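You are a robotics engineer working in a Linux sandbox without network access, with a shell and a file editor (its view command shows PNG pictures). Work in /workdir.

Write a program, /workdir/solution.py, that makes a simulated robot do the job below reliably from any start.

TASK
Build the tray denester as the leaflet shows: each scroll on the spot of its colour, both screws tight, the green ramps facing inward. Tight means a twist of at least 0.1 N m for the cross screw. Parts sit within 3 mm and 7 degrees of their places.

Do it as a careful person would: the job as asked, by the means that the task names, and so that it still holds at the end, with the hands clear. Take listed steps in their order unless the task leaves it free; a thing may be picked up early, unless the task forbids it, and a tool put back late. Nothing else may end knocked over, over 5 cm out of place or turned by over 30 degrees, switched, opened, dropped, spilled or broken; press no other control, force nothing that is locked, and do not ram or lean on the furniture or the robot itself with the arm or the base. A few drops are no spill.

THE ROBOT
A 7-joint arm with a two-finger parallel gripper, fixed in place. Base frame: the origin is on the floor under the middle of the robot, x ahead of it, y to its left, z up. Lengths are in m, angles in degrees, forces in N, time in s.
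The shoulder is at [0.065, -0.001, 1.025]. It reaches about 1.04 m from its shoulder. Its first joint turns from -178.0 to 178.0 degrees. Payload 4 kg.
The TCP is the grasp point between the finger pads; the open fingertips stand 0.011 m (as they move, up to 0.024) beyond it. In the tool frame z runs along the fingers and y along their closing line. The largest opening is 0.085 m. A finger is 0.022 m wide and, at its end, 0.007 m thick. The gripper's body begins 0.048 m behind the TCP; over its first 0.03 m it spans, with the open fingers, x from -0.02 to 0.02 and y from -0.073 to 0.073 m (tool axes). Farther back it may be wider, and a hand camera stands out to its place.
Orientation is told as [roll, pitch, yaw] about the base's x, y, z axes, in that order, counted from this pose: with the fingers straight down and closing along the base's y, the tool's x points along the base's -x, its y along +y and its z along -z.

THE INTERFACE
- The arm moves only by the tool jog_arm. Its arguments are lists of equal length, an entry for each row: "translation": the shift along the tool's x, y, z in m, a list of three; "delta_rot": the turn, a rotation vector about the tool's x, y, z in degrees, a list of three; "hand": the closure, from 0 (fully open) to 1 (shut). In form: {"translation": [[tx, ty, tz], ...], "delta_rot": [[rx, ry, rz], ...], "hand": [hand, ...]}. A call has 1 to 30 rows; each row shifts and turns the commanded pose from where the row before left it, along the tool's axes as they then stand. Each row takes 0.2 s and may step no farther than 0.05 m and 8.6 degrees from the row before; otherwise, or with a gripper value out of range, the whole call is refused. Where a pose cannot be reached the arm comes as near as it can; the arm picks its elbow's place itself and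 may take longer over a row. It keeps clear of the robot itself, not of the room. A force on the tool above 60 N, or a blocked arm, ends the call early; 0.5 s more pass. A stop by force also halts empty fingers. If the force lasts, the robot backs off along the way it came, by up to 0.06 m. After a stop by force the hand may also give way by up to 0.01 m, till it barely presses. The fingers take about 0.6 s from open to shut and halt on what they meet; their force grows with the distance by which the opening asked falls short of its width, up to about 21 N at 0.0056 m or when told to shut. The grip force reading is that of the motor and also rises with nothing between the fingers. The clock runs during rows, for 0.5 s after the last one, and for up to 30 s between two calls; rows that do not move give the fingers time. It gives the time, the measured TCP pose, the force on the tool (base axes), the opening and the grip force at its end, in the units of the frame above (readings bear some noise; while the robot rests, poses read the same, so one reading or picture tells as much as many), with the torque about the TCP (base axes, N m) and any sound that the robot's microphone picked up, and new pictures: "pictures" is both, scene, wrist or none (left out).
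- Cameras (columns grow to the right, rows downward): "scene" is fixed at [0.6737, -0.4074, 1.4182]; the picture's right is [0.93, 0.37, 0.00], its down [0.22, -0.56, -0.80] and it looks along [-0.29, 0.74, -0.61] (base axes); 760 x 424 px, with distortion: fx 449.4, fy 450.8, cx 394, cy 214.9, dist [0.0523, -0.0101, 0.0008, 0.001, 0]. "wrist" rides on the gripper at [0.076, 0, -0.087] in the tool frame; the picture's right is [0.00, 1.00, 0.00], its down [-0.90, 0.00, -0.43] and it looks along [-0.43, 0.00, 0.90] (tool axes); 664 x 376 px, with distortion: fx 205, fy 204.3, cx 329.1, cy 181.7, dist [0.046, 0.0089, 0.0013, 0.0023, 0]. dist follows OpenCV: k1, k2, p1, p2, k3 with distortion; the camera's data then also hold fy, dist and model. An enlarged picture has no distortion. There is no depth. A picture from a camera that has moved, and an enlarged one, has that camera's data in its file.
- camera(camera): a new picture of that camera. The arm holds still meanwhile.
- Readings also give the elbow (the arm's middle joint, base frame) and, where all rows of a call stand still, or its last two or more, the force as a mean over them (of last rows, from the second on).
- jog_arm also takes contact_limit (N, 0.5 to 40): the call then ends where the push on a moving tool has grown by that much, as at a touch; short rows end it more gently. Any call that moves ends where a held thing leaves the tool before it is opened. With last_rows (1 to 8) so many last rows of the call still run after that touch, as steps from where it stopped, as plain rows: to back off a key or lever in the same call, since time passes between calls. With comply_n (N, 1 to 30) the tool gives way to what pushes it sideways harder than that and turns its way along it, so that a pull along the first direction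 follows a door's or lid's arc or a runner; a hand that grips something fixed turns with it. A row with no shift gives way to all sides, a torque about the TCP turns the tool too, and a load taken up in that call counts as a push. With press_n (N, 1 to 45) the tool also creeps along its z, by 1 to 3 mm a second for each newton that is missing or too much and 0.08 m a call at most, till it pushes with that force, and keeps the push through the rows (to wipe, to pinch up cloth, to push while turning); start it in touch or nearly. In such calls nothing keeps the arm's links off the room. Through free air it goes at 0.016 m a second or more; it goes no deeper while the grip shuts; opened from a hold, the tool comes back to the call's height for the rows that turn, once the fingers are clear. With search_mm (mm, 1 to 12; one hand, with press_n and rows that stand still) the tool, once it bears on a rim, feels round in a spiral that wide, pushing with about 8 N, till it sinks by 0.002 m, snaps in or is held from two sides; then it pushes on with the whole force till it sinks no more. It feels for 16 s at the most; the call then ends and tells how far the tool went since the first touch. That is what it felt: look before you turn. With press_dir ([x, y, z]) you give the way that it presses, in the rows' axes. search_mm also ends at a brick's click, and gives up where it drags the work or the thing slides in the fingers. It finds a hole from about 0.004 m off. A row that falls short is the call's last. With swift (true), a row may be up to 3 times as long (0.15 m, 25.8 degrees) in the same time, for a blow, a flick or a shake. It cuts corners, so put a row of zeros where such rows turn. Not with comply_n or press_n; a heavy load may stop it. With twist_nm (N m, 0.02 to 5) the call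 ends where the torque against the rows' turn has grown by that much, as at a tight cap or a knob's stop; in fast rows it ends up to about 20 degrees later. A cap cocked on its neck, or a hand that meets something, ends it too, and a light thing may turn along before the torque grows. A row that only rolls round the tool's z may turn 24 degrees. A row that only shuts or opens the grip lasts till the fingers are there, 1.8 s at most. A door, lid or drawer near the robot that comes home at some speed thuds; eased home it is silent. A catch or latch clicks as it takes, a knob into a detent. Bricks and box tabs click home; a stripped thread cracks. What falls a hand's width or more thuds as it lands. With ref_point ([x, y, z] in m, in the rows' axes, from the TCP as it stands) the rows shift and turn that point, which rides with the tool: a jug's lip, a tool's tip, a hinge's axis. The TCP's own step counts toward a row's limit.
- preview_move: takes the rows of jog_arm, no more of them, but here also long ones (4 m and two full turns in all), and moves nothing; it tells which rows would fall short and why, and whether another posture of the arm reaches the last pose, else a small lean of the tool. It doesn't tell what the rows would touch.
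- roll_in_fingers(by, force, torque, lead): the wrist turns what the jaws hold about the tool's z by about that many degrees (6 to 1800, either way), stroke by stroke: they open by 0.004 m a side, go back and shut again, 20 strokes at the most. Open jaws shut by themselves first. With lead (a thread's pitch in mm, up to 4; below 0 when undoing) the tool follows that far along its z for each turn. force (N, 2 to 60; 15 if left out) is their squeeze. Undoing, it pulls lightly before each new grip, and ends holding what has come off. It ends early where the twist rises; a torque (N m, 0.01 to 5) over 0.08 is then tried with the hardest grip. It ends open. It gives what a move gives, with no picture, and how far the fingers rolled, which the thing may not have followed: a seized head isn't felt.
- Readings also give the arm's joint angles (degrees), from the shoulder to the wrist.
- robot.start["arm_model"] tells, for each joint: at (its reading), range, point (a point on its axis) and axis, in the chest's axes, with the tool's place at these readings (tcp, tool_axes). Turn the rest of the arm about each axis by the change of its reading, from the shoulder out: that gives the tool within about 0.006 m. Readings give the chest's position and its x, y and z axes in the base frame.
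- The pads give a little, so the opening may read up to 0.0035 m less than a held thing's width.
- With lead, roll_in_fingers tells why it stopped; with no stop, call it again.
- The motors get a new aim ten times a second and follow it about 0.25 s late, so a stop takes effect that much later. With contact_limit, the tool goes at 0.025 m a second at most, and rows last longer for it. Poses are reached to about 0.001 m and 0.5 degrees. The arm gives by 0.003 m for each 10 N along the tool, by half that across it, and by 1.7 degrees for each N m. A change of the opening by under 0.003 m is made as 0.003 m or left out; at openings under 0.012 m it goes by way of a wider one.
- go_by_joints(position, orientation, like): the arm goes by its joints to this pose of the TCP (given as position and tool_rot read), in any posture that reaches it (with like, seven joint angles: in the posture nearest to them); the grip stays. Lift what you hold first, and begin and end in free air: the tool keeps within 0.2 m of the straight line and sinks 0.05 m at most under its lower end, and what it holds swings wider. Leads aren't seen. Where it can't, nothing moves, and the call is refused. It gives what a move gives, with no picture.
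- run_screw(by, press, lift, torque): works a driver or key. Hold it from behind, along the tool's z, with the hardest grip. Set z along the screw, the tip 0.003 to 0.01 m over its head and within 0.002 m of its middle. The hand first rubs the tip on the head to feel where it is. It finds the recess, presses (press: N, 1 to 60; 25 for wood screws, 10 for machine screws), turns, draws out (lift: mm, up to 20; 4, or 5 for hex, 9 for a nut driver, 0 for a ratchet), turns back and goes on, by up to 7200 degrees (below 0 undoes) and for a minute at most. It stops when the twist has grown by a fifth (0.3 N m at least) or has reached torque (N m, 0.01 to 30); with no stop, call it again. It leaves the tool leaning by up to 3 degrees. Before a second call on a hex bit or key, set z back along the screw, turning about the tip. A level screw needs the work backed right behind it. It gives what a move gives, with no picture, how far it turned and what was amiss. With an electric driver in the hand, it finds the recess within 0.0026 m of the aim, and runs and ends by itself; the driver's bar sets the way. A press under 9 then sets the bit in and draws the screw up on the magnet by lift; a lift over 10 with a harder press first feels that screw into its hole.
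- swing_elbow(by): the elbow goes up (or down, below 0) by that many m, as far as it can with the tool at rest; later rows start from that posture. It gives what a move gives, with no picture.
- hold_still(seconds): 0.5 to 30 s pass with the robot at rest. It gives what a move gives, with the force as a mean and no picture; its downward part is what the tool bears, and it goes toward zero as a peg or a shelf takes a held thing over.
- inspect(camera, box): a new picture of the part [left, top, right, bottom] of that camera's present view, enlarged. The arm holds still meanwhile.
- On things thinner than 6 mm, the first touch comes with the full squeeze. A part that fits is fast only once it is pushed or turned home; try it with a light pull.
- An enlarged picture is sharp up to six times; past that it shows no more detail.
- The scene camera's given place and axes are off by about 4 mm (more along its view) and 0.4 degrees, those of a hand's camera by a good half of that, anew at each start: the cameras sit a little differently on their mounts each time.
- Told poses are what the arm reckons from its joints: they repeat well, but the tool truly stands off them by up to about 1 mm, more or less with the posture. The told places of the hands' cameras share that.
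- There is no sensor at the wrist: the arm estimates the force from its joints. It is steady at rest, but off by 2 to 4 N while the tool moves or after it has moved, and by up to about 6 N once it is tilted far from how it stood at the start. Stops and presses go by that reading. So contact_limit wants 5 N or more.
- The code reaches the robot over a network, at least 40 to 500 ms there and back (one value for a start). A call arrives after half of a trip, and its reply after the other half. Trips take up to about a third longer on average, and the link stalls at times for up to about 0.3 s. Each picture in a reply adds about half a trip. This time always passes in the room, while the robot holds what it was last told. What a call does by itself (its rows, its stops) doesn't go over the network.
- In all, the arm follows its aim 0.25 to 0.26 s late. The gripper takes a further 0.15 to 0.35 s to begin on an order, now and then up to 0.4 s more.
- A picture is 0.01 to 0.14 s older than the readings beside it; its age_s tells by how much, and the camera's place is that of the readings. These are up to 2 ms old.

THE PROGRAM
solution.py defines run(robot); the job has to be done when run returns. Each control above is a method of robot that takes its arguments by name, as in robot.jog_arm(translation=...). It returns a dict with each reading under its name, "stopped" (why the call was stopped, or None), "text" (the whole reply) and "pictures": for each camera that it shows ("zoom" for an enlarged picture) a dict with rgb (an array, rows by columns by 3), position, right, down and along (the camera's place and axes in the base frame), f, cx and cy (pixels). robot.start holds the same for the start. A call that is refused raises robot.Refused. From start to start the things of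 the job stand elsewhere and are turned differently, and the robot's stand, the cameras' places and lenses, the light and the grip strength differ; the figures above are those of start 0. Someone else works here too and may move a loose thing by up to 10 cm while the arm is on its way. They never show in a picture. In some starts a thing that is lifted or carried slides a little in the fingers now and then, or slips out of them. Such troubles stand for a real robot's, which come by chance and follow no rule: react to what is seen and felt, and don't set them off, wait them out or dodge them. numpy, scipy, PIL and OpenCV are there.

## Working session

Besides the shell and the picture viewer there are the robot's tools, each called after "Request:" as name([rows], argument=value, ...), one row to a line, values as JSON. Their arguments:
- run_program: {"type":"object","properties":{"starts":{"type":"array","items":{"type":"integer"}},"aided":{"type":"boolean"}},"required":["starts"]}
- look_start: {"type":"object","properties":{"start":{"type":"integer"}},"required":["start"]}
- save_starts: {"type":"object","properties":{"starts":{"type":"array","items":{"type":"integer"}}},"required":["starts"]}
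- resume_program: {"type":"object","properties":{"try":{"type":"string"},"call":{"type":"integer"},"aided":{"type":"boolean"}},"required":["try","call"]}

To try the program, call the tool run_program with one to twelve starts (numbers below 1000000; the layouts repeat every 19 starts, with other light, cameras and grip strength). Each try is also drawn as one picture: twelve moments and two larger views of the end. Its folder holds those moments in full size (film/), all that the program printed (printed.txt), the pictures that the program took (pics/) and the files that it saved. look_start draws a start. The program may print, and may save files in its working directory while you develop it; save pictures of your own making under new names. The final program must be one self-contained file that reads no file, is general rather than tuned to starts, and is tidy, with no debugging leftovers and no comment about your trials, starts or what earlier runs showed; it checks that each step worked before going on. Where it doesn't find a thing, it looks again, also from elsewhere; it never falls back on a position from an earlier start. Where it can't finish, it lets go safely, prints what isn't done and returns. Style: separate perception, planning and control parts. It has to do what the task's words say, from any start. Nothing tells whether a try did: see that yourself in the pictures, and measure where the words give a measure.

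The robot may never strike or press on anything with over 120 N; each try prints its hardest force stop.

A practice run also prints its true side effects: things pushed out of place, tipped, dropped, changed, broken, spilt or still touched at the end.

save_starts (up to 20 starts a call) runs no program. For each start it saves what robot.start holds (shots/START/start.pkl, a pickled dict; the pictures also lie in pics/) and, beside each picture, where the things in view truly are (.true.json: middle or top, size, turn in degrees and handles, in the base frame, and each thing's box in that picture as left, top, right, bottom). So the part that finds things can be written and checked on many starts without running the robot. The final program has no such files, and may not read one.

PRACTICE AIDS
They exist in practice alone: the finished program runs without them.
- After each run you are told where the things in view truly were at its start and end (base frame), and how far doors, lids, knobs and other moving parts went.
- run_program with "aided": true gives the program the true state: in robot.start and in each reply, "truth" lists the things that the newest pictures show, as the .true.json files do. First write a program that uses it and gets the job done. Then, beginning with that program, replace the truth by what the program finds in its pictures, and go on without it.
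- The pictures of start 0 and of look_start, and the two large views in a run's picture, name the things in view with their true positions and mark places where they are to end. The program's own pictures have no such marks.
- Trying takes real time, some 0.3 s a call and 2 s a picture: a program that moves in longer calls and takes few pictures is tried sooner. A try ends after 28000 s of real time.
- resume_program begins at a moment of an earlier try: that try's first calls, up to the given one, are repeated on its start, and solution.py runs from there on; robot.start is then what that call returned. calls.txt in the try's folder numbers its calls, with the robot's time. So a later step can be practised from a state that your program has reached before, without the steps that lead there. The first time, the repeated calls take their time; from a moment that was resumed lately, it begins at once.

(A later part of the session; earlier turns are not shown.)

```bash
cd /workdir; cat src/f_job.py; cat dev/ov.py dev/dbg.py
```

```text
# ======================================================================================
# The job
# ======================================================================================

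NUDGES = [(0, 0), (0, 0), (1.3, 0), (-1.3, 0), (0, 1.3), (0, -1.3)]


class Job:
    def __init__(self, robot):
        self.arm = Arm(robot)
        self.eyes = Eyes(self.arm)
        self.parts = parts_list()
        self.driver = Thing("driver", DRIVER, DRIVER_PATTERN, DRIVER_LYING, (0, 180))
        self.base = None
        self.tight = []

    # ---- Finding things

    def find_base(self):
        """Finds the base and, from three sides of it, how the hand's camera sits."""
        arm, eyes = self.arm, self.eyes
        for place in self.base_places():
            arm.travel(look_pose(place))
            for guess, _ in spot(eyes.wrist(), BASE_PATTERN, at(*place), 250, range(0, 180, 3))[:1]:
                if guess[:3, 1] @ (guess[:3, 3] - SHOULDER) < 0:
                    guess = guess @ at(yaw=180)
                guess, views = raised(guess, PLATE_HEIGHT), []
                for yaw, height in ((0, 85), (0, 200), (-90, 140), (180, 200), (180, 85)):
                    arm.move(within_reach(guess @ at(z=height, yaw=yaw) @ DOWN @ at(x=-35)), 30)
                    views.append(eyes.wrist(BASE, guess, 12))
                try:
                    base, mount = calibrate(views, guess, eyes.mount)
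                except Trouble:
                    continue
                self.base, eyes.mount = refine(views, raised(base, self.feel_post(base)), mount, 0.01)
                return
        raise Trouble("the base wasn't found")

    def base_places(self):
        middle = at(*SHOULDER[:2], BENCH_HEIGHT)
        for guess, _ in spot(self.eyes.scene(), BASE_PATTERN, middle, 900, range(0, 180, 4), 5):
            yield guess[:3, 3]
        for yaw in (45, 0, 90, -45):
            yield (middle @ at(yaw=yaw) @ at(x=550))[:3, 3]

    def feel_post(self, base):
        """How much higher than thought the base is, by a touch on its near post."""
        touch = base @ at(*POST + FINGERTIP * UP, 180) @ DOWN
        self.arm.open_to(0)
        self.arm.move(raised(touch, 30))
        self.arm.settle(raised(touch, 14))
        height = self.arm.feel(raised(touch, -14), 6) - 14
        self.arm.rise(30)
        if height < -12:
            raise Trouble("the base's post wasn't felt")
        return height

    def pattern_of(self, thing):
        """A thing's colours; those of a board include what still stands on it."""
        return thing.pattern + [(part.kind.colour, part.rest[2, 3] + 25, [(*part.rest[:2, 3], 12, 12, 1)])
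                                for part in self.parts
                                if part.holder is thing and thing.shape is BOARD and part.kind.colour and not part.taken]

    def likely_places(self, thing):
        """Where it was last seen, where the scene camera suggests, and then all along the bench."""
        bench = raised(self.base, -PLATE_HEIGHT)
        if thing.pose is not None:
            yield thing.pose[:3, 3]
        for guess, score in spot(self.eyes.scene(), self.pattern_of(thing), bench, 600, range(0, 360, 6), 4):
            if score > 0.4:
                yield guess[:3, 3]
        for y, x in product((30, -110, 170), (330, -330)):
            yield (bench @ at(x, y))[:3, 3]

    def locate(self, thing):
        """Looks where a loose thing lies now."""
        for place in self.likely_places(thing):
            for _ in range(3):
                self.arm.travel(look_pose(place))
                found = sight(self.eyes.wrist(), thing, self.pattern_of(thing), at(*place), 220)
                if found is None:
                    break
                thing.pose, off, place = found, length(found[:3, 3] - place), found[:3, 3]
                if off < 70:
                    return
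        raise Trouble(f"the {thing.name} wasn't found")

    def pose_of(self, part):
        return self.base @ part.seat if part.placed else part.holder.pose @ part.rest

    def obstacles(self, but=None):
        """Points on everything that the hand should keep clear of."""
        known = [part for part in self.parts if part is not but
                 and (part.placed or not part.taken and part.holder.pose is not None)]
        boards = {part.holder for part in self.parts if part.holder.shape is BOARD and part.holder.pose is not None}
        return np.vstack([carry(self.base, BASE.outline)] + [carry(board.pose, BOARD.outline) for board in boards]
                         + [carry(self.pose_of(part), part.kind.shape.outline[::2]) for part in known])

    def look_at(self, kind, guess, play):
        """The pose of a part that should be near `guess`, or None if it isn't there."""
        view = self.eyes.wrist(kind.shape, guess, 12)
        turns = span(4, 2) if play[5] > 1 else [0]
        pose, support = fit(view, kind.shape, guess, play, (span(7, 1), span(7, 1), [0], [0], [0], turns))
        return pose if support > 0.5 and has_colour(view, kind, pose) else None

    def look_at_held(self, shape, held, pad_point, play=(2, 0.5, 2, 0.7, 3, 0.7)):
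        """The pose of a held thing in the tool's frame; it may have slid or swung between the pads."""
        tool = self.arm.pose
        view, pads = self.eyes.wrist(shape, tool @ held, 15), tool @ at(*pad_point)
        pose, support = fit(view, shape, tool @ held, play, frame=pads)
        if support < 0.8:
            search = span(9, 1.5), [0], span(12, 1.5), [0], span(21, 1.5), [0]
            other, other_support = fit(view, shape, tool @ held, play, search, pads)
            if other_support > support + 0.08:
                pose, support = other, other_support
        return inverse(tool) @ pose if support > 0.4 else held

    # ---- Handling parts

    def grasp(self, tool, width, name):
        """Comes down on a thing from above it, takes it and lifts it off."""
        arm = self.arm
        arm.settle(raised(tool, 36))
        if arm.feel(tool, 10) > 3:
            arm.rise(40)
            raise Trouble(f"the fingers met something on their way to the {name}")
        arm.open_to(0)
        if not arm.holds(width):
            arm.open_to(width + APPROACH_GAP)
            arm.rise(40)
            raise Trouble(f"the fingers didn't close on the {name}")
        gripping = arm.pose
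        arm.rise(32)
        return gripping

    def pick(self, part):
        """Takes a part from its holder; gives its pose in the tool's frame."""
        arm, kind = self.arm, part.kind
        arm.open_to(kind.width + APPROACH_GAP)
        self.locate(part.holder)
        grip = plan_grip(kind, self.pose_of(part), self.base @ part.seat, self.obstacles(part))
        arm.travel(raised(self.pose_of(part) @ grip, HOVER))
        pose = self.look_at(kind, self.pose_of(part), kind.play)
        if pose is None:
            raise Trouble(f"the {kind.name} isn't where it was")
        return inverse(self.grasp(pose @ grip, kind.width, kind.name)) @ pose

    def insert(self, part, held):
        """Carries a held part to the base and lowers it into its seat."""
        arm, kind = self.arm, part.kind
        seat, _ = plan_seat(kind, self.base @ part.seat, inverse(held), self.obstacles(part))
        hanging = max(carry(held, (kind.whole or kind.shape).outline)[:, 2].max(), FINGERTIP)
        arm.travel(raised(seat @ inverse(held), kind.depth + 15), hanging)
        for nudge in NUDGES:
            if not arm.holds(kind.width):
                raise Trouble(f"the {kind.name} has left the fingers")
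            held = self.look_at_held(kind.whole or kind.shape, held, (0, 0, 14))
            goal = at(*nudge) @ seat @ inverse(held)
            arm.settle(raised(goal, kind.depth + 4))
            if arm.feel(raised(goal, -3), 8) < 5:
                return
            arm.move(raised(goal, kind.depth + 15), 6)
        raise Trouble(f"the {kind.name} doesn't go into its seat")

    def start_screw(self):
        """Runs the screw that the fingers hold into its post, stroke by stroke."""
        arm = self.arm
        for stroke in range(SCREW_STROKES):
            if stroke:
                arm.open_to(SCREWS.width + 8)
                arm.follow([arm.pose @ at(yaw=-20 * k) for k in range(1, 11)])
                arm.open_to(0)
            angle = roll_of(arm.pose) + 100
            arm.follow([arm.pose @ at(z=turned / 360, yaw=turned) for turned in np.linspace(0, angle, 13)[1:]])

    def fit_part(self, part):
        arm, kind = self.arm, part.kind
        held = self.pick(part)
        part.taken = True
        self.insert(part, held)
        if kind is SCREWS:
            self.start_screw()
        arm.open_to(kind.width + 9)
        arm.rise(55, 10)
        part.placed = True
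        seat = self.base @ part.seat
        if self.look_at(kind, seat, np.maximum(kind.play, (0, 0, 2, 0, 0, 0))) is None:
            print(f"The {kind.name} doesn't show in its seat.")

    # ---- The driver

    def pick_driver(self):
        arm, driver = self.arm, self.driver
        arm.open_to(DRIVER_WIDTH + APPROACH_GAP)
        self.locate(driver)
        grip = plan_driver_grip(driver.pose, self.obstacles())
        arm.travel(within_reach(raised(driver.pose @ grip, HOVER)))
        view = self.eyes.wrist(DRIVER, driver.pose @ driver.lie)
        search = span(7, 1), span(7, 1), [0], [0], [0], span(4, 1)
        pose, support = fit(view, DRIVER, driver.pose @ driver.lie, (3, 3, 0.5, 0.01, 0.2, 3), search, driver.pose)
        if support < 0.5:
            raise Trouble("the driver isn't where it was")
        driver.pose = pose @ inverse(driver.lie)
        return inverse(self.grasp(driver.pose @ grip, DRIVER_WIDTH, "driver")) @ pose

    def look_at_driver(self, held):
        pivot = carry(held, np.array([[0, 0, DRIVER_GRIP]]))[0]
        return self.look_at_held(DRIVER, held, pivot, (2, 0.5, 2, 0.7, 3, 0.01))

    def swing_driver(self, held, slant):
        """Swings the driver between the pads to a slant; gives its pose in the tool's frame."""
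        arm = self.arm
        above, beside, *swing = pivot_poses(self.base, held, slant)
        if abs(slant_of(held)) > 30:
            arm.travel(above, 40)
        else:
            arm.move(above)
        arm.settle(beside, 10)
        arm.move(swing[0], 5)
        arm.follow(swing[1:])
        arm.rise(62, 15)
        pivot = carry(held, np.array([[0, 0, DRIVER_GRIP]]))[0]
        return turned_about(pivot, (0, slant_of(held) - slant, 0), held)

    def tighten(self, screw, held):
        """Turns a screw till it is tight; gives the driver's pose in the tool's frame."""
        arm = self.arm
        x, y = screw.seat[:2, 3]
        bar, head = carry(self.base, np.array([[x + 18, y, BAR_TOP], [x, y, BAR_TOP + 4]]))
        arm.move(within_reach(driving_pose(self.base, bar + 14 * UP, held[:3, 3])))
        held = self.look_at_driver(held)
        touch = driving_pose(self.base, bar, held[:3, 3])
        arm.settle(raised(touch, 8))
        longer = arm.feel(raised(touch, -8), 6) - 8
        print("longer", longer, held[:3, 3], slant_of(held))
        tip = held[:3, 3] + longer * UP
        arm.rise(10)
        for _ in range(4):
            arm.settle(driving_pose(self.base, head + 5 * UP, tip))
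            self.eyes.wrist(SCREW, self.base @ screw.seat)
            stopped = arm.call("run_screw", by=2400, press=10, lift=4, torque=0.3)
            proud = carry(arm.pose, tip[None])[0, 2] - bar[2]
            print("run", stopped, arm.reading.get("turned"), proud)
            arm.rise(9, 4)
            if stopped and arm.reading.get("turned", 0) < 30 and _:
                break
        self.tight.append(screw)
        return held

    def tighten_screws(self):
        arm = self.arm
        lying = self.pick_driver()
        held = self.swing_driver(lying, 0)
        for screw in self.parts:
            if screw.kind is SCREWS:
                held = self.tighten(screw, held)
        held = self.swing_driver(held, slant_of(lying))
        goal = self.driver.pose @ self.driver.lie @ inverse(held)
        arm.travel(raised(goal, 35), 40)
        arm.feel(raised(goal, -4), 6)
        arm.open_to(DRIVER_WIDTH + APPROACH_GAP)
        arm.rise(60, 10)

    def build(self):
        self.arm.lift_elbow()
        self.find_base()
        for part in self.parts:
            if part.kind is GUIDES and not self.tight:
                self.tighten_screws()
            self.fit_part(part)
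        self.arm.travel(look_pose(self.base[:3, 3]))


SCREW_STROKES = 3


def run(robot):
    job = Job(robot)
    try:
        job.build()
    except Trouble as trouble:
        print("Not finished:", trouble)
import sys,glob; sys.path.insert(0,'/workdir/dev')
from dbg import *
S=lib('abcdef')
def load(run): return pickle.load(open(glob.glob(f'/workdir/runs/{run}*')[0]+'/log.pkl','rb'))
def shape(n): return S.SCROLLS[n.lower()].shape if n in('BLUE','YELLOW') else getattr(S,n)
def view(e):
    p=dict(e['pic']); p['rgb']=cv2.imdecode(p['jpg'],1); v=S.View(p)
    if e['fits']: f=e['fits'][0]; v.camera,v.tool,v.opening=f[4],f[5],f[6]
    return v
if __name__=='__main__':
    L=load(sys.argv[1]); ims=[]
    for i in sys.argv[3:]:
        e=L[int(i.rstrip('r'))]; v=view(e); f=max(e['fits'],key=lambda f:f[2]) if e['fits'] and i[-1]!='r' else None
        ims.append(overlay(S,v,[(shape(f[0]),f[1])] if f else [],i+(' %.2f'%f[2] if f else '')))
    c=int(sys.argv[2]); sheet(ims,c,size={1:(664,376),2:(664,376),3:(560,317)}.get(c,(440,249)))
import sys,pickle,glob,cv2,numpy as np
def lib(parts='abc'):
    g={}; src=''.join(open(f).read() for f in sorted(glob.glob('/workdir/src/*.py')) if f.split('/')[-1][0] in parts)
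    open('/tmp/_lib.py','w').write(src); sys.path.insert(0,'/tmp'); sys.modules.pop('_lib',None); import _lib; return _lib
def overlay(S,view,items,label='',k=1):
    im=np.ascontiguousarray((view.rgb[...,::-1]*255).astype(np.uint8))
    if k!=1: im=cv2.resize(im,None,fx=k,fy=k,interpolation=cv2.INTER_CUBIC)
    for (shape,pose),col in zip(items,[(255,0,255),(0,255,255),(255,255,0)]*9):
        rel=S.inverse(view.camera)@pose; e=view.visible_edges(shape,rel)
        for u in view.pixels(S.carry(rel,e[:,:3])): cv2.circle(im,tuple(int(((a+.5)*k-.5)*16) for a in u),12,col,-1,cv2.LINE_AA,4)
    cv2.putText(im,label,(5,20),0,0.55,(0,255,0),2); return im
def sheet(ims,cols=2,fn='/tmp/m.png',size=(664,376)):
    ims=[i if i.shape[1::-1]==size else cv2.resize(i,size,interpolation=cv2.INTER_AREA) for i in ims]
    while len(ims)%cols: ims.append(ims[0]*0)
    cv2.imwrite(fn,np.vstack([np.hstack(ims[i:i+cols]) for i in range(0,len(ims),cols)]))
```

```bash
cd /workdir; ls runs | tail -8; head -c 14000 runs/022_start2/log.txt; tail -2 runs/022_start2/log.txt; ls runs/022_start2 runs/022_start2/film
```

```text
017_start0
018_start0
019_start0
020_start0
021_start0
022_start0
022_start1
022_start2
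1 t1 swing_elbow lift_elbow [-87.2, 365.8, 1093.2] [0.0, 0.1, 0.1] w85.3 F [-0.1, 0.1, 0.2] j3,7 -47.8 56.0   
3 t7  travel<find_base [447.4, 381.7, 982.2] [0.1, -0.1, -135.5] w85.3 F [-0.1, -0.2, 0.8] j3,7 -6.7 -2.9   
5 t11  move<find_base [480.7, 376.8, 855.6] [0.2, 0.3, -44.8] w85.3 F [0.4, 0.2, 0.7] j3,7 -26.0 78.4   
7 t13  move<find_base [480.1, 374.9, 969.9] [0.1, -0.1, -44.8] w85.3 F [-0.2, 1.2, -0.4] j3,7 -28.1 81.1   
9 t16  move<find_base [431.4, 375.5, 910.0] [0.0, -0.3, -135.2] w85.3 F [-0.2, -0.3, 0.4] j3,7 -6.5 -3.7   
11 t19  move<find_base [430.6, 425.2, 970.0] [-0.1, 0.1, 134.8] w85.3 F [0.0, 0.6, 0.0] j3,7 15.3 -87.4   
13 t21  move<find_base [431.5, 424.3, 853.9] [0.0, 0.1, 135.0] w85.3 F [-0.2, -0.6, 0.6] j3,7 13.9 -85.6   
   fit calibrate BASE pic 6 sup 0.86 d [-1.6, 2.0, -4.2, 0.3, 0.3, 0.2] at [456.2, 402.6, 765.8]
   fit calibrate BASE pic 6 sup 0.88 d [-0.9, 0.7, -5.5, 0.0, -0.1, 0.0] at [455.9, 401.1, 764.5]
   fit calibrate BASE pic 6 sup 0.85 d [0.8, -0.7, -4.4, 0.1, -0.2, 0.1] at [456.1, 398.9, 765.6]
   fit calibrate BASE pic 6 sup 0.84 d [-1.1, -1.7, -4.5, -0.0, 0.2, 0.1] at [454.0, 399.5, 765.5]
   fit calibrate BASE pic 6 sup 0.88 d [-0.7, -1.4, -4.5, -0.1, 0.1, 0.1] at [454.5, 399.5, 765.5]
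15 t24  open_to<feel_post [431.5, 424.3, 854.3] [-0.1, 0.1, 135.0] w0.0 F [-0.3, -0.7, 0.3] j3,7 13.9 -85.6   
16 t25  move<feel_post [410.2, 354.8, 860.0] [-0.2, 0.0, 135.0] w0.0 F [0.3, 0.8, -0.5] j3,7 13.9 -81.4   
17 t26  move<settle [409.3, 355.5, 842.1] [0.3, -0.3, 135.0] w0.0 F [-0.5, 0.8, 0.3] j3,7 13.4 -80.9   
18 t27  move<settle [410.2, 355.5, 843.4] [-0.1, 0.1, 135.5] w0.0 F [-0.4, 0.1, 0.2] j3,7 13.5 -80.7   
19 t29  feel<feel_post [410.3, 354.5, 828.8] [-0.1, 0.1, 135.0] w0.0 F [-1.3, -0.5, 1.5] j3,7 13.3 -80.7 STOP stopped in row 8: the force on the tool changed by as much as was asked; the commanded pose now lies on the ro  
20 t31  move<rise [410.0, 355.3, 859.4] [-0.2, 0.1, 135.0] w0.0 F [-0.4, 0.7, -0.1] j3,7 14.0 -81.5   
21 t32  open_to<pick [409.9, 355.3, 858.9] [-0.2, 0.1, 135.0] w48.9 F [-0.3, 0.7, 0.2] j3,7 14.0 -81.5   
23 t39  travel<locate [139.5, 503.6, 982.5] [0.1, -0.3, -99.2] w48.9 F [0.7, 0.5, -0.7] j3,7 -18.5 -8.2   
   fit sight BOARD pic 8 sup 0.85 d [0.6, -6.6, -0.0, 0.0, -0.0, -0.2] at [120.9, 547.3, 739.8]
25 t46  travel<pick [167.2, 453.2, 862.3] [0.1, 0.3, -9.0] w48.9 F [0.4, 0.0, 0.5] j3,7 -36.3 71.0   
26 t47 swing_elbow lift_elbow<travel<pick [167.1, 453.4, 862.4] [0.0, 0.3, -8.9] w48.9 F [-0.3, 0.2, 0.6] j3,7 -17.1 83.8   
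   fit look_at BLUE pic 9 sup 0.94 d [1.7, -0.5, 0.1, -0.0, 0.1, -0.0] at [168.3, 451.6, 759.9]
28 t48  move<settle [168.0, 452.1, 828.1] [0.0, 0.3, -9.5] w48.9 F [-0.2, 0.4, 0.5] j3,7 -16.2 82.2   
29 t51  feel<grasp [169.5, 451.5, 791.8] [0.0, 0.0, -9.2] w48.9 F [-0.7, 0.8, 1.2] j3,7 -15.0 80.9   
30 t53  open_to<grasp [169.5, 451.4, 792.0] [0.1, 0.0, -9.2] w35.1 F [-0.7, 0.7, 1.5] j3,7 -15.0 80.9   
31 t55  move<rise [169.3, 451.8, 823.9] [0.1, 0.0, -9.2] w35.1 F [-0.3, 1.2, 0.0] j3,7 -16.5 81.7   
32 t61  travel<insert [529.6, 417.9, 830.4] [0.2, -0.5, -9.7] w35.1 F [-0.3, 2.2, 0.6] j3,7 -13.1 121.7   
   fit look_at_held BLUE pic 10 sup 0.86 d [-0.4, -0.9, -0.1, -0.2, 0.1, -0.0] at [529.0, 417.2, 798.4]
34 t62  move<settle [529.7, 418.3, 818.3] [-0.3, -0.1, -9.7] w35.1 F [-0.5, 0.9, 0.0] j3,7 -13.0 121.7   
35 t63  feel<insert [530.9, 417.8, 810.6] [-0.4, -0.1, -10.2] w35.1 F [0.2, -0.4, 0.5] j3,7 -12.9 121.2 STOP stopped in row 6: the force on the tool changed by as much as was asked; the commanded pose now lies on the ro  
36 t65  move<insert [528.2, 418.4, 828.7] [0.0, 0.0, -9.8] w35.1 F [-0.8, 0.3, -0.2] j3,7 -13.5 121.5   
   fit look_at_held BLUE pic 11 sup 0.86 d [-0.0, -0.1, 0.0, 0.1, -0.1, 0.0] at [527.3, 417.5, 796.7]
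38 t66  move<settle [528.8, 417.9, 817.7] [-0.1, -0.3, -9.8] w35.1 F [-1.5, 0.8, 0.5] j3,7 -13.3 121.2   
39 t68  feel<insert [530.7, 417.6, 810.9] [-0.2, -0.5, -9.9] w35.1 F [-1.0, -0.6, 1.1] j3,7 -13.2 121.0 STOP stopped in row 6: the force on the tool changed by as much as was asked; the commanded pose now lies on the ro  
40 t69  move<insert [529.1, 419.4, 829.0] [0.2, 0.6, -9.9] w35.1 F [-1.7, 1.0, 0.6] j3,7 -14.1 121.7   
   fit look_at_held BLUE pic 12 sup 0.86 d [0.0, -0.0, -0.0, 0.0, -0.0, 0.0] at [527.9, 418.7, 797.0]
42 t70  move<settle [530.4, 417.9, 818.4] [0.0, -0.3, -9.9] w35.1 F [-0.5, 0.7, 1.2] j3,7 -13.6 121.1   
43 t70  move<settle [530.3, 419.0, 817.3] [0.0, -0.3, -9.9] w35.1 F [-1.0, 0.3, 1.1] j3,7 -13.6 121.1   
44 t72  feel<insert [531.0, 418.1, 811.6] [-0.1, -0.3, -9.9] w35.1 F [1.2, -0.7, 1.2] j3,7 -13.6 121.0 STOP stopped in row 6: the force on the tool changed by as much as was asked; the commanded pose now lies on the ro  
45 t73  move<insert [530.5, 419.0, 828.7] [-0.2, 0.3, -10.0] w35.1 F [0.7, -0.2, -0.3] j3,7 -14.1 121.4   
   fit look_at_held BLUE pic 13 sup 0.88 d [-0.0, -0.0, 0.0, 0.0, 0.0, 0.0] at [529.4, 418.0, 796.7]
47 t74  move<settle [528.1, 417.9, 817.0] [-0.1, -0.3, -9.9] w35.1 F [1.0, 0.6, 0.0] j3,7 -13.8 120.8   
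48 t75  move<settle [528.3, 419.2, 818.5] [-0.1, -0.3, -9.9] w35.1 F [0.5, 0.5, -0.5] j3,7 -13.9 120.7   
49 t77  feel<insert [530.1, 417.0, 802.0] [0.0, -0.1, -9.6] w35.1 F [0.8, -1.9, 4.9] j3,7 -14.0 121.1   
50 t78  open_to<fit_part [530.1, 416.9, 801.8] [0.0, -0.1, -9.6] w44.7 F [-0.6, 0.1, 0.0] j3,7 -14.0 121.1   
51 t80  move<rise [528.3, 417.9, 854.2] [0.0, -0.1, -9.6] w44.7 F [0.5, 0.5, 0.2] j3,7 -14.9 121.4   
   fit look_at BLUE pic 14 sup 0.90 d [1.2, -0.2, 0.1, -0.0, 0.1, -0.0] at [529.3, 416.4, 769.9]
53 t82  open_to<pick [528.5, 417.9, 853.9] [0.0, -0.1, -9.6] w48.9 F [0.8, 0.5, 0.1] j3,7 -14.9 121.4   
54 t87  travel<locate [118.0, 522.3, 983.5] [-0.2, 0.2, -96.2] w48.9 F [0.4, 0.1, 0.0] j3,7 -0.5 0.3   
   fit sight BOARD pic 15 sup 0.91 d [1.7, -6.5, -0.0, 0.0, 0.0, 0.0] at [120.6, 547.4, 739.8]
56 t92  travel<pick [120.3, 498.8, 861.8] [0.0, -0.1, -9.2] w48.9 F [-0.4, 0.5, 0.7] j3,7 -18.6 75.9   
   fit look_at YELLOW pic 16 sup 0.95 d [2.0, -0.4, 0.1, 0.0, 0.1, 0.0] at [121.0, 497.6, 759.9]
58 t93  move<settle [120.3, 497.9, 828.1] [0.0, -0.1, -9.2] w48.9 F [-0.4, 0.5, -0.1] j3,7 -17.9 74.8   
59 t94  move<settle [121.7, 497.8, 829.5] [0.0, 0.4, -9.2] w48.9 F [-1.1, -0.1, -0.6] j3,7 -18.3 75.5   
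60 t97  feel<grasp [121.8, 498.0, 791.0] [0.0, -0.1, -9.3] w48.9 F [-0.1, 0.0, 1.0] j3,7 -16.9 73.7   
61 t99  open_to<grasp [121.8, 497.7, 791.5] [-0.1, -0.1, -9.3] w35.1 F [-0.3, 0.0, 1.0] j3,7 -16.9 73.7   
62 t100  move<rise [121.6, 497.9, 823.6] [0.0, -0.1, -9.3] w35.1 F [0.1, 0.3, -1.3] j3,7 -17.0 75.3   
63 t106  travel<insert [472.9, 474.0, 827.2] [0.1, -0.3, -10.2] w35.1 F [0.4, 0.2, -0.5] j3,7 -15.7 112.7   
   fit look_at_held YELLOW pic 17 sup 0.87 d [-0.6, -0.8, -0.2, -0.1, 0.1, -0.0] at [472.7, 473.2, 795.8]
65 t107  move<settle [471.5, 475.5, 818.0] [-0.4, -0.4, -10.2] w35.1 F [-0.5, 0.6, 0.7] j3,7 -15.4 112.3   
66 t108  move<settle [472.7, 474.0, 816.5] [-0.4, -0.3, -9.7] w35.1 F [-0.6, 0.9, 0.8] j3,7 -15.5 112.8   
67 t110  feel<insert [473.8, 474.4, 810.0] [-0.5, 0.1, -10.2] w35.1 F [-0.6, 0.8, 1.2] j3,7 -15.6 112.6 STOP stopped in row 6: the force on the tool changed by as much as was asked; the commanded pose now lies on the ro  
68 t111  move<insert [471.2, 475.5, 828.6] [-0.3, -0.5, -10.2] w35.1 F [0.7, 0.6, 0.0] j3,7 -15.7 112.2   
   fit look_at_held YELLOW pic 18 sup 0.88 d [0.0, -0.1, -0.0, 0.1, 0.1, -0.0] at [471.0, 474.3, 797.3]
70 t112  move<settle [471.6, 475.0, 817.8] [0.2, -0.4, -10.2] w35.1 F [0.3, -0.3, 0.9] j3,7 -15.9 112.1   
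71 t113  move<settle [472.5, 475.0, 815.7] [-0.4, -0.4, -9.7] w35.1 F [0.5, -0.7, 0.8] j3,7 -15.8 112.6   
72 t114  feel<insert [473.5, 474.5, 810.3] [-0.4, -0.4, -10.2] w35.1 F [0.3, -1.1, 0.5] j3,7 -15.7 112.1 STOP stopped in row 6: the force on the tool changed by as much as was asked; the commanded pose now lies on the ro  
73 t116  move<insert [470.8, 475.8, 828.9] [0.1, -0.3, -10.2] w35.1 F [-0.4, 0.1, -0.1] j3,7 -16.2 112.1   
   fit look_at_held YELLOW pic 19 sup 0.88 d [-0.0, 0.0, -0.0, -0.1, -0.1, -0.0] at [470.6, 474.9, 797.6]
75 t116  move<settle [473.7, 474.4, 816.3] [0.1, -0.4, -10.2] w35.1 F [-0.7, -0.5, 2.2] j3,7 -16.1 112.2   
76 t117  move<settle [473.5, 475.6, 817.1] [-0.4, -0.4, -10.2] w35.1 F [-0.6, -0.5, 1.8] j3,7 -15.9 112.1   
77 t119  feel<insert [473.5, 474.5, 809.9] [-0.4, -0.4, -10.2] w35.1 F [0.1, 0.3, 1.8] j3,7 -15.9 111.9 STOP stopped in row 6: the force on the tool changed by as much as was asked; the commanded pose now lies on the ro  
78 t120  move<insert [473.2, 475.2, 829.0] [-0.4, 0.0, -10.2] w35.1 F [0.1, 0.4, -0.5] j3,7 -16.5 112.4   
   fit look_at_held YELLOW pic 20 sup 0.85 d [0.0, -0.0, 0.0, 0.0, 0.0, -0.0] at [472.8, 474.1, 797.7]
80 t121  move<settle [471.2, 475.5, 817.5] [0.2, -0.5, -9.7] w35.1 F [0.8, 0.5, 0.7] j3,7 -16.4 112.2   
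81 t123  feel<insert [472.8, 473.7, 801.8] [-0.4, -0.3, -10.3] w35.1 F [1.9, -2.0, 2.5] j3,7 -16.2 111.7 STOP stopped in row 7: the force on the tool changed by as much as was asked; the commanded pose now lies on the ro  
82 t124  open_to<fit_part [471.2, 474.9, 800.9] [-0.4, -0.3, -10.3] w44.7 F [-0.1, -0.1, 1.1] j3,7 -16.1 111.5   
83 t126  move<rise [471.5, 474.6, 856.7] [-0.4, -0.3, -10.2] w44.7 F [0.0, 0.3, 0.1] j3,7 -17.1 112.2   
   fit look_at YELLOW pic 21 sup 0.93 d [1.2, -0.3, -0.1, 0.0, 0.0, -0.0] at [472.6, 472.9, 769.7]
85 t128  open_to<pick [471.5, 474.6, 856.8] [-0.4, -0.3, -10.2] w48.9 F [0.1, 0.3, 0.0] j3,7 -17.1 112.2   
86 t132  travel<locate [117.5, 523.0, 983.0] [0.1, -0.1, -96.6] w48.9 F [0.0, 1.0, 1.3] j3,7 -2.1 -1.1   
   fit sight BOARD pic 22 sup 0.93 d [-1.7, -6.0, -0.0, 0.0, 0.0, 0.0] at [121.2, 547.3, 739.8]
88 t137  travel<pick [73.0, 545.4, 862.6] [0.0, 0.0, -9.2] w48.9 F [-0.4, 0.3, 0.1] j3,7 -21.2 69.6   
   fit look_at YELLOW pic 23 sup 0.96 d [1.6, -0.9, 0.2, 0.0, 0.1, 0.0] at [73.7, 543.5, 760.0]
90 t138  move<settle [73.1, 543.1, 828.9] [0.0, -0.1, -9.2] w48.9 F [-0.4, 0.2, 0.9] j3,7 -19.7 69.2   
91 t139  move<settle [74.1, 543.9, 828.7] [-0.1, 0.4, -8.7] w48.9 F [-0.2, 0.1, 0.6] j3,7 -20.1 70.1   
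92 t142  feel<grasp [74.3, 543.6, 791.9] [0.2, 0.2, -9.5] w48.9 F [0.1, 0.1, 1.8] j3,7 -18.9 68.1   
93 t144  open_to<grasp [74.1, 543.7, 792.0] [0.2, 0.2, -9.5] w35.1 F [0.0, 0.3, 2.0] j3,7 -18.9 68.1   
94 t146  move<rise [74.3, 543.8, 823.6] [0.3, 0.2, -9.4] w35.1 F [-0.3, 0.9, 0.2] j3,7 -20.0 68.8   
95 t152  travel<insert [438.0, 326.7, 828.7] [0.1, -0.1, -10.2] w35.1 F [0.7, -0.6, 0.4] j3,7 -16.7 116.9   
   fit look_at_held YELLOW pic 24 sup 0.88 d [-0.5, -0.6, -0.4, -0.1, 0.1, -0.0] at [438.1, 325.8, 797.1]
97 t153  move<settle [437.9, 327.9, 817.4] [0.0, -0.1, -10.2] w35.1 F [0.3, -0.7, 0.8] j3,7 -16.5 116.5   
98 t155  feel<insert [438.8, 326.5, 801.9] [0.1, 0.2, -10.3] w35.1 F [1.2, -3.5, 7.0] j3,7 -16.3 116.3   
99 t157  open_to<fit_part [438.8, 326.4, 801.9] [0.0, 0.3, -10.3] w44.7 F [0.5, -0.7, 1.1] j3,7 -16.4 116.4   
100 t158  move<rise [437.6, 327.4, 854.0] [0.1, 0.3, -10.3] w44.7 F [0.3, 0.3, 0.3] j3,7 -18.3 117.3   
   fit look_at YELLOW pic 25 sup 0.90 d [0.8, -0.3, 0.3, 0.1, 0.1, -0.0] at [438.5, 326.1, 770.1]
102 t160  open_to<pick [437.6, 327.6, 854.0] [0.1, 0.3, -10.8] w48.9 F [0.1, 0.5, 0.5] j3,7 -18.2 116.9   
103 t164  travel<locate [117.9, 520.3, 982.5] [0.0, -0.2, -96.1] w48.9 F [0.1, -0.4, 0.2] j3,7 -5.2 -1.8   
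   fit sight BOARD pic 26 sup 0.95 d [-4.6, -4.6, 0.0, 0.0, 0.0, 0.0] at [120.7, 547.2, 739.8]
   fit sight BOARD pic 26 sup 0.11 d [-3.2, 4.4, 0.0, 0.0, -0.0, -0.8] at [113.9, 652.7, 739.8]
105 t170  travel<pick [25.8, 591.6, 862.0] [0.2, -0.2, -9.3] w48.9 F [0.6, 1.2, 0.2] j3,7 -23.0 64.9   
   fit look_at BLUE pic 27 sup 0.96 d [2.0, -0.3, 0.1, 0.0, 0.1, -0.0] at [26.5, 589.6, 759.9]
107 t171  move<settle [25.8, 589.4, 827.8] [0.1, 0.4, -9.3] w48.9 F [0.1, 0.4, 1.1] j3,7 -22.7 64.4   
108 t172  move<settle [26.9, 590.0, 829.1] [0.2, -0.1, -8.8] w48.9 F [-0.8, 0.4, 0.3] j3,7 -22.6 64.6   
109 t175  feel<grasp [26.5, 589.2, 792.5] [0.2, -0.2, -9.3] w48.9 F [0.2, 0.0, 1.5] j3,7 -20.6 63.9   
110 t176  open_to<grasp [26.9, 589.3, 792.4] [0.1, 0.2, -9.3] w35.1 F [-0.1, -0.9, 1.1] j3,7 -20.8 64.3   
111 t178  move<rise [27.5, 590.3, 824.8] [0.1, 0.2, -9.3] w35.1 F [0.7, 1.2, 0.8] j3,7 -21.7 64.9   
112 t184  travel<insert [381.1, 381.3, 830.8] [-0.1, -0.2, -10.2] w35.1 F [0.5, 0.4, 0.8] j3,7 -20.2 105.2   
   fit look_at_held BLUE pic 28 sup 0.88 d [-0.3, -1.1, -0.2, -0.3, 0.2, -0.0] at [381.0, 380.4, 798.4]
114 t186  move<settle [381.6, 385.1, 818.4] [-0.2, 0.1, -10.1] w35.1 F [0.1, 0.4, 0.0] j3,7 -20.0 104.9   
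115 t186  move<settle [381.8, 383.5, 818.4] [-0.2, 0.1, -10.2] w35.1 F [-0.2, 0.7, -0.2] j3,7 -20.0 105.0   
116 t188  feel<insert [382.5, 383.3, 802.7] [-0.4, -0.2, -10.0] w35.1 F [0.5, -1.1, 1.5] j3,7 -19.4 104.3 STOP stopped in row 7: the force on the tool changed by as much as was asked; the commanded pose now lies on the ro  
117 t190  open_to<fit_part [381.6, 384.3, 802.3] [-0.5, -0.1, -10.0] w44.7 F [0.6, -0.1, 1.1] j3,7 -19.4 104.2   
118 t191  move<rise [382.1, 383.8, 857.6] [-0.4, -0.2, -10.0] w44.7 F [1.1, -0.2, 0.0] j3,7 -21.7 105.7   
   fit look_at BLUE pic 29 sup 0.92 d [1.2, 0.3, 0.0, 0.0, 0.1, -0.0] at [382.6, 382.8, 769.8]
120 t193  open_to<pick [382.0, 383.9, 858.3] [-0.4, -0.2, -10.0] w34.3 F [0.9, 0.0, -0.2] j3,7 -21.7 105.7   
122 t200  travel<locate [546.2, 92.3, 982.5] [0.0, 0.0, -169.2] w34.8 F [0.2, 1.0, 0.1] j3,7 15.6 6.8   
   fit sight BOARD pic 31 sup 0.90 d [-0.1, -1.7, -0.0, 0.0, 0.0, -0.4] at [569.8, 101.3, 739.8]
   fit sight BOARD pic 31 sup 0.36 d [-8.4, 2.8, -0.0, -0.0, -0.0, 11.5] at [693.5, 39.9, 739.8]
124 t206  travel<pick [495.9, 124.1, 857.2] [0.2, 0.0, 135.8] w34.8 F [0.1, 1.3, 0.7] j3,7 25.7 -43.1   
   fit look_at BAR pic 32 sup 1.00 d [-0.6, 0.3, -0.3, -0.0, -0.1, -0.1] at [495.8, 125.1, 766.5]
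126 t207  move<settle [496.1, 125.4, 823.7] [0.1, 0.0, 135.3] w34.8 F [-0.2, 0.4, 1.8] j3,7 24.1 -42.0   
1398 t780  travel [437.5, 382.6, 1011.0] [0.4, 0.1, -134.7] w33.3 F [0.7, 1.0, -0.6] j3,7 -6.7 -3.0   
base [455.084, 400.407, 769.801, 0.001, 0.0, -44.954] mount [74.28, -1.137, -90.421, -20.048, -19.672, 88.446]
runs/022_start2:
calls.txt
film
film.png
log.pkl
log.txt
pics
printed.txt
solution.py

runs/022_start2/film:
00_0s.png
01_31s.png
02_51s.png
03_92s.png
04_137s.png
05_193s.png
06_245s.png
07_339s.png
08_476s.png
09_632s.png
10_705s.png
11_780s.png
```

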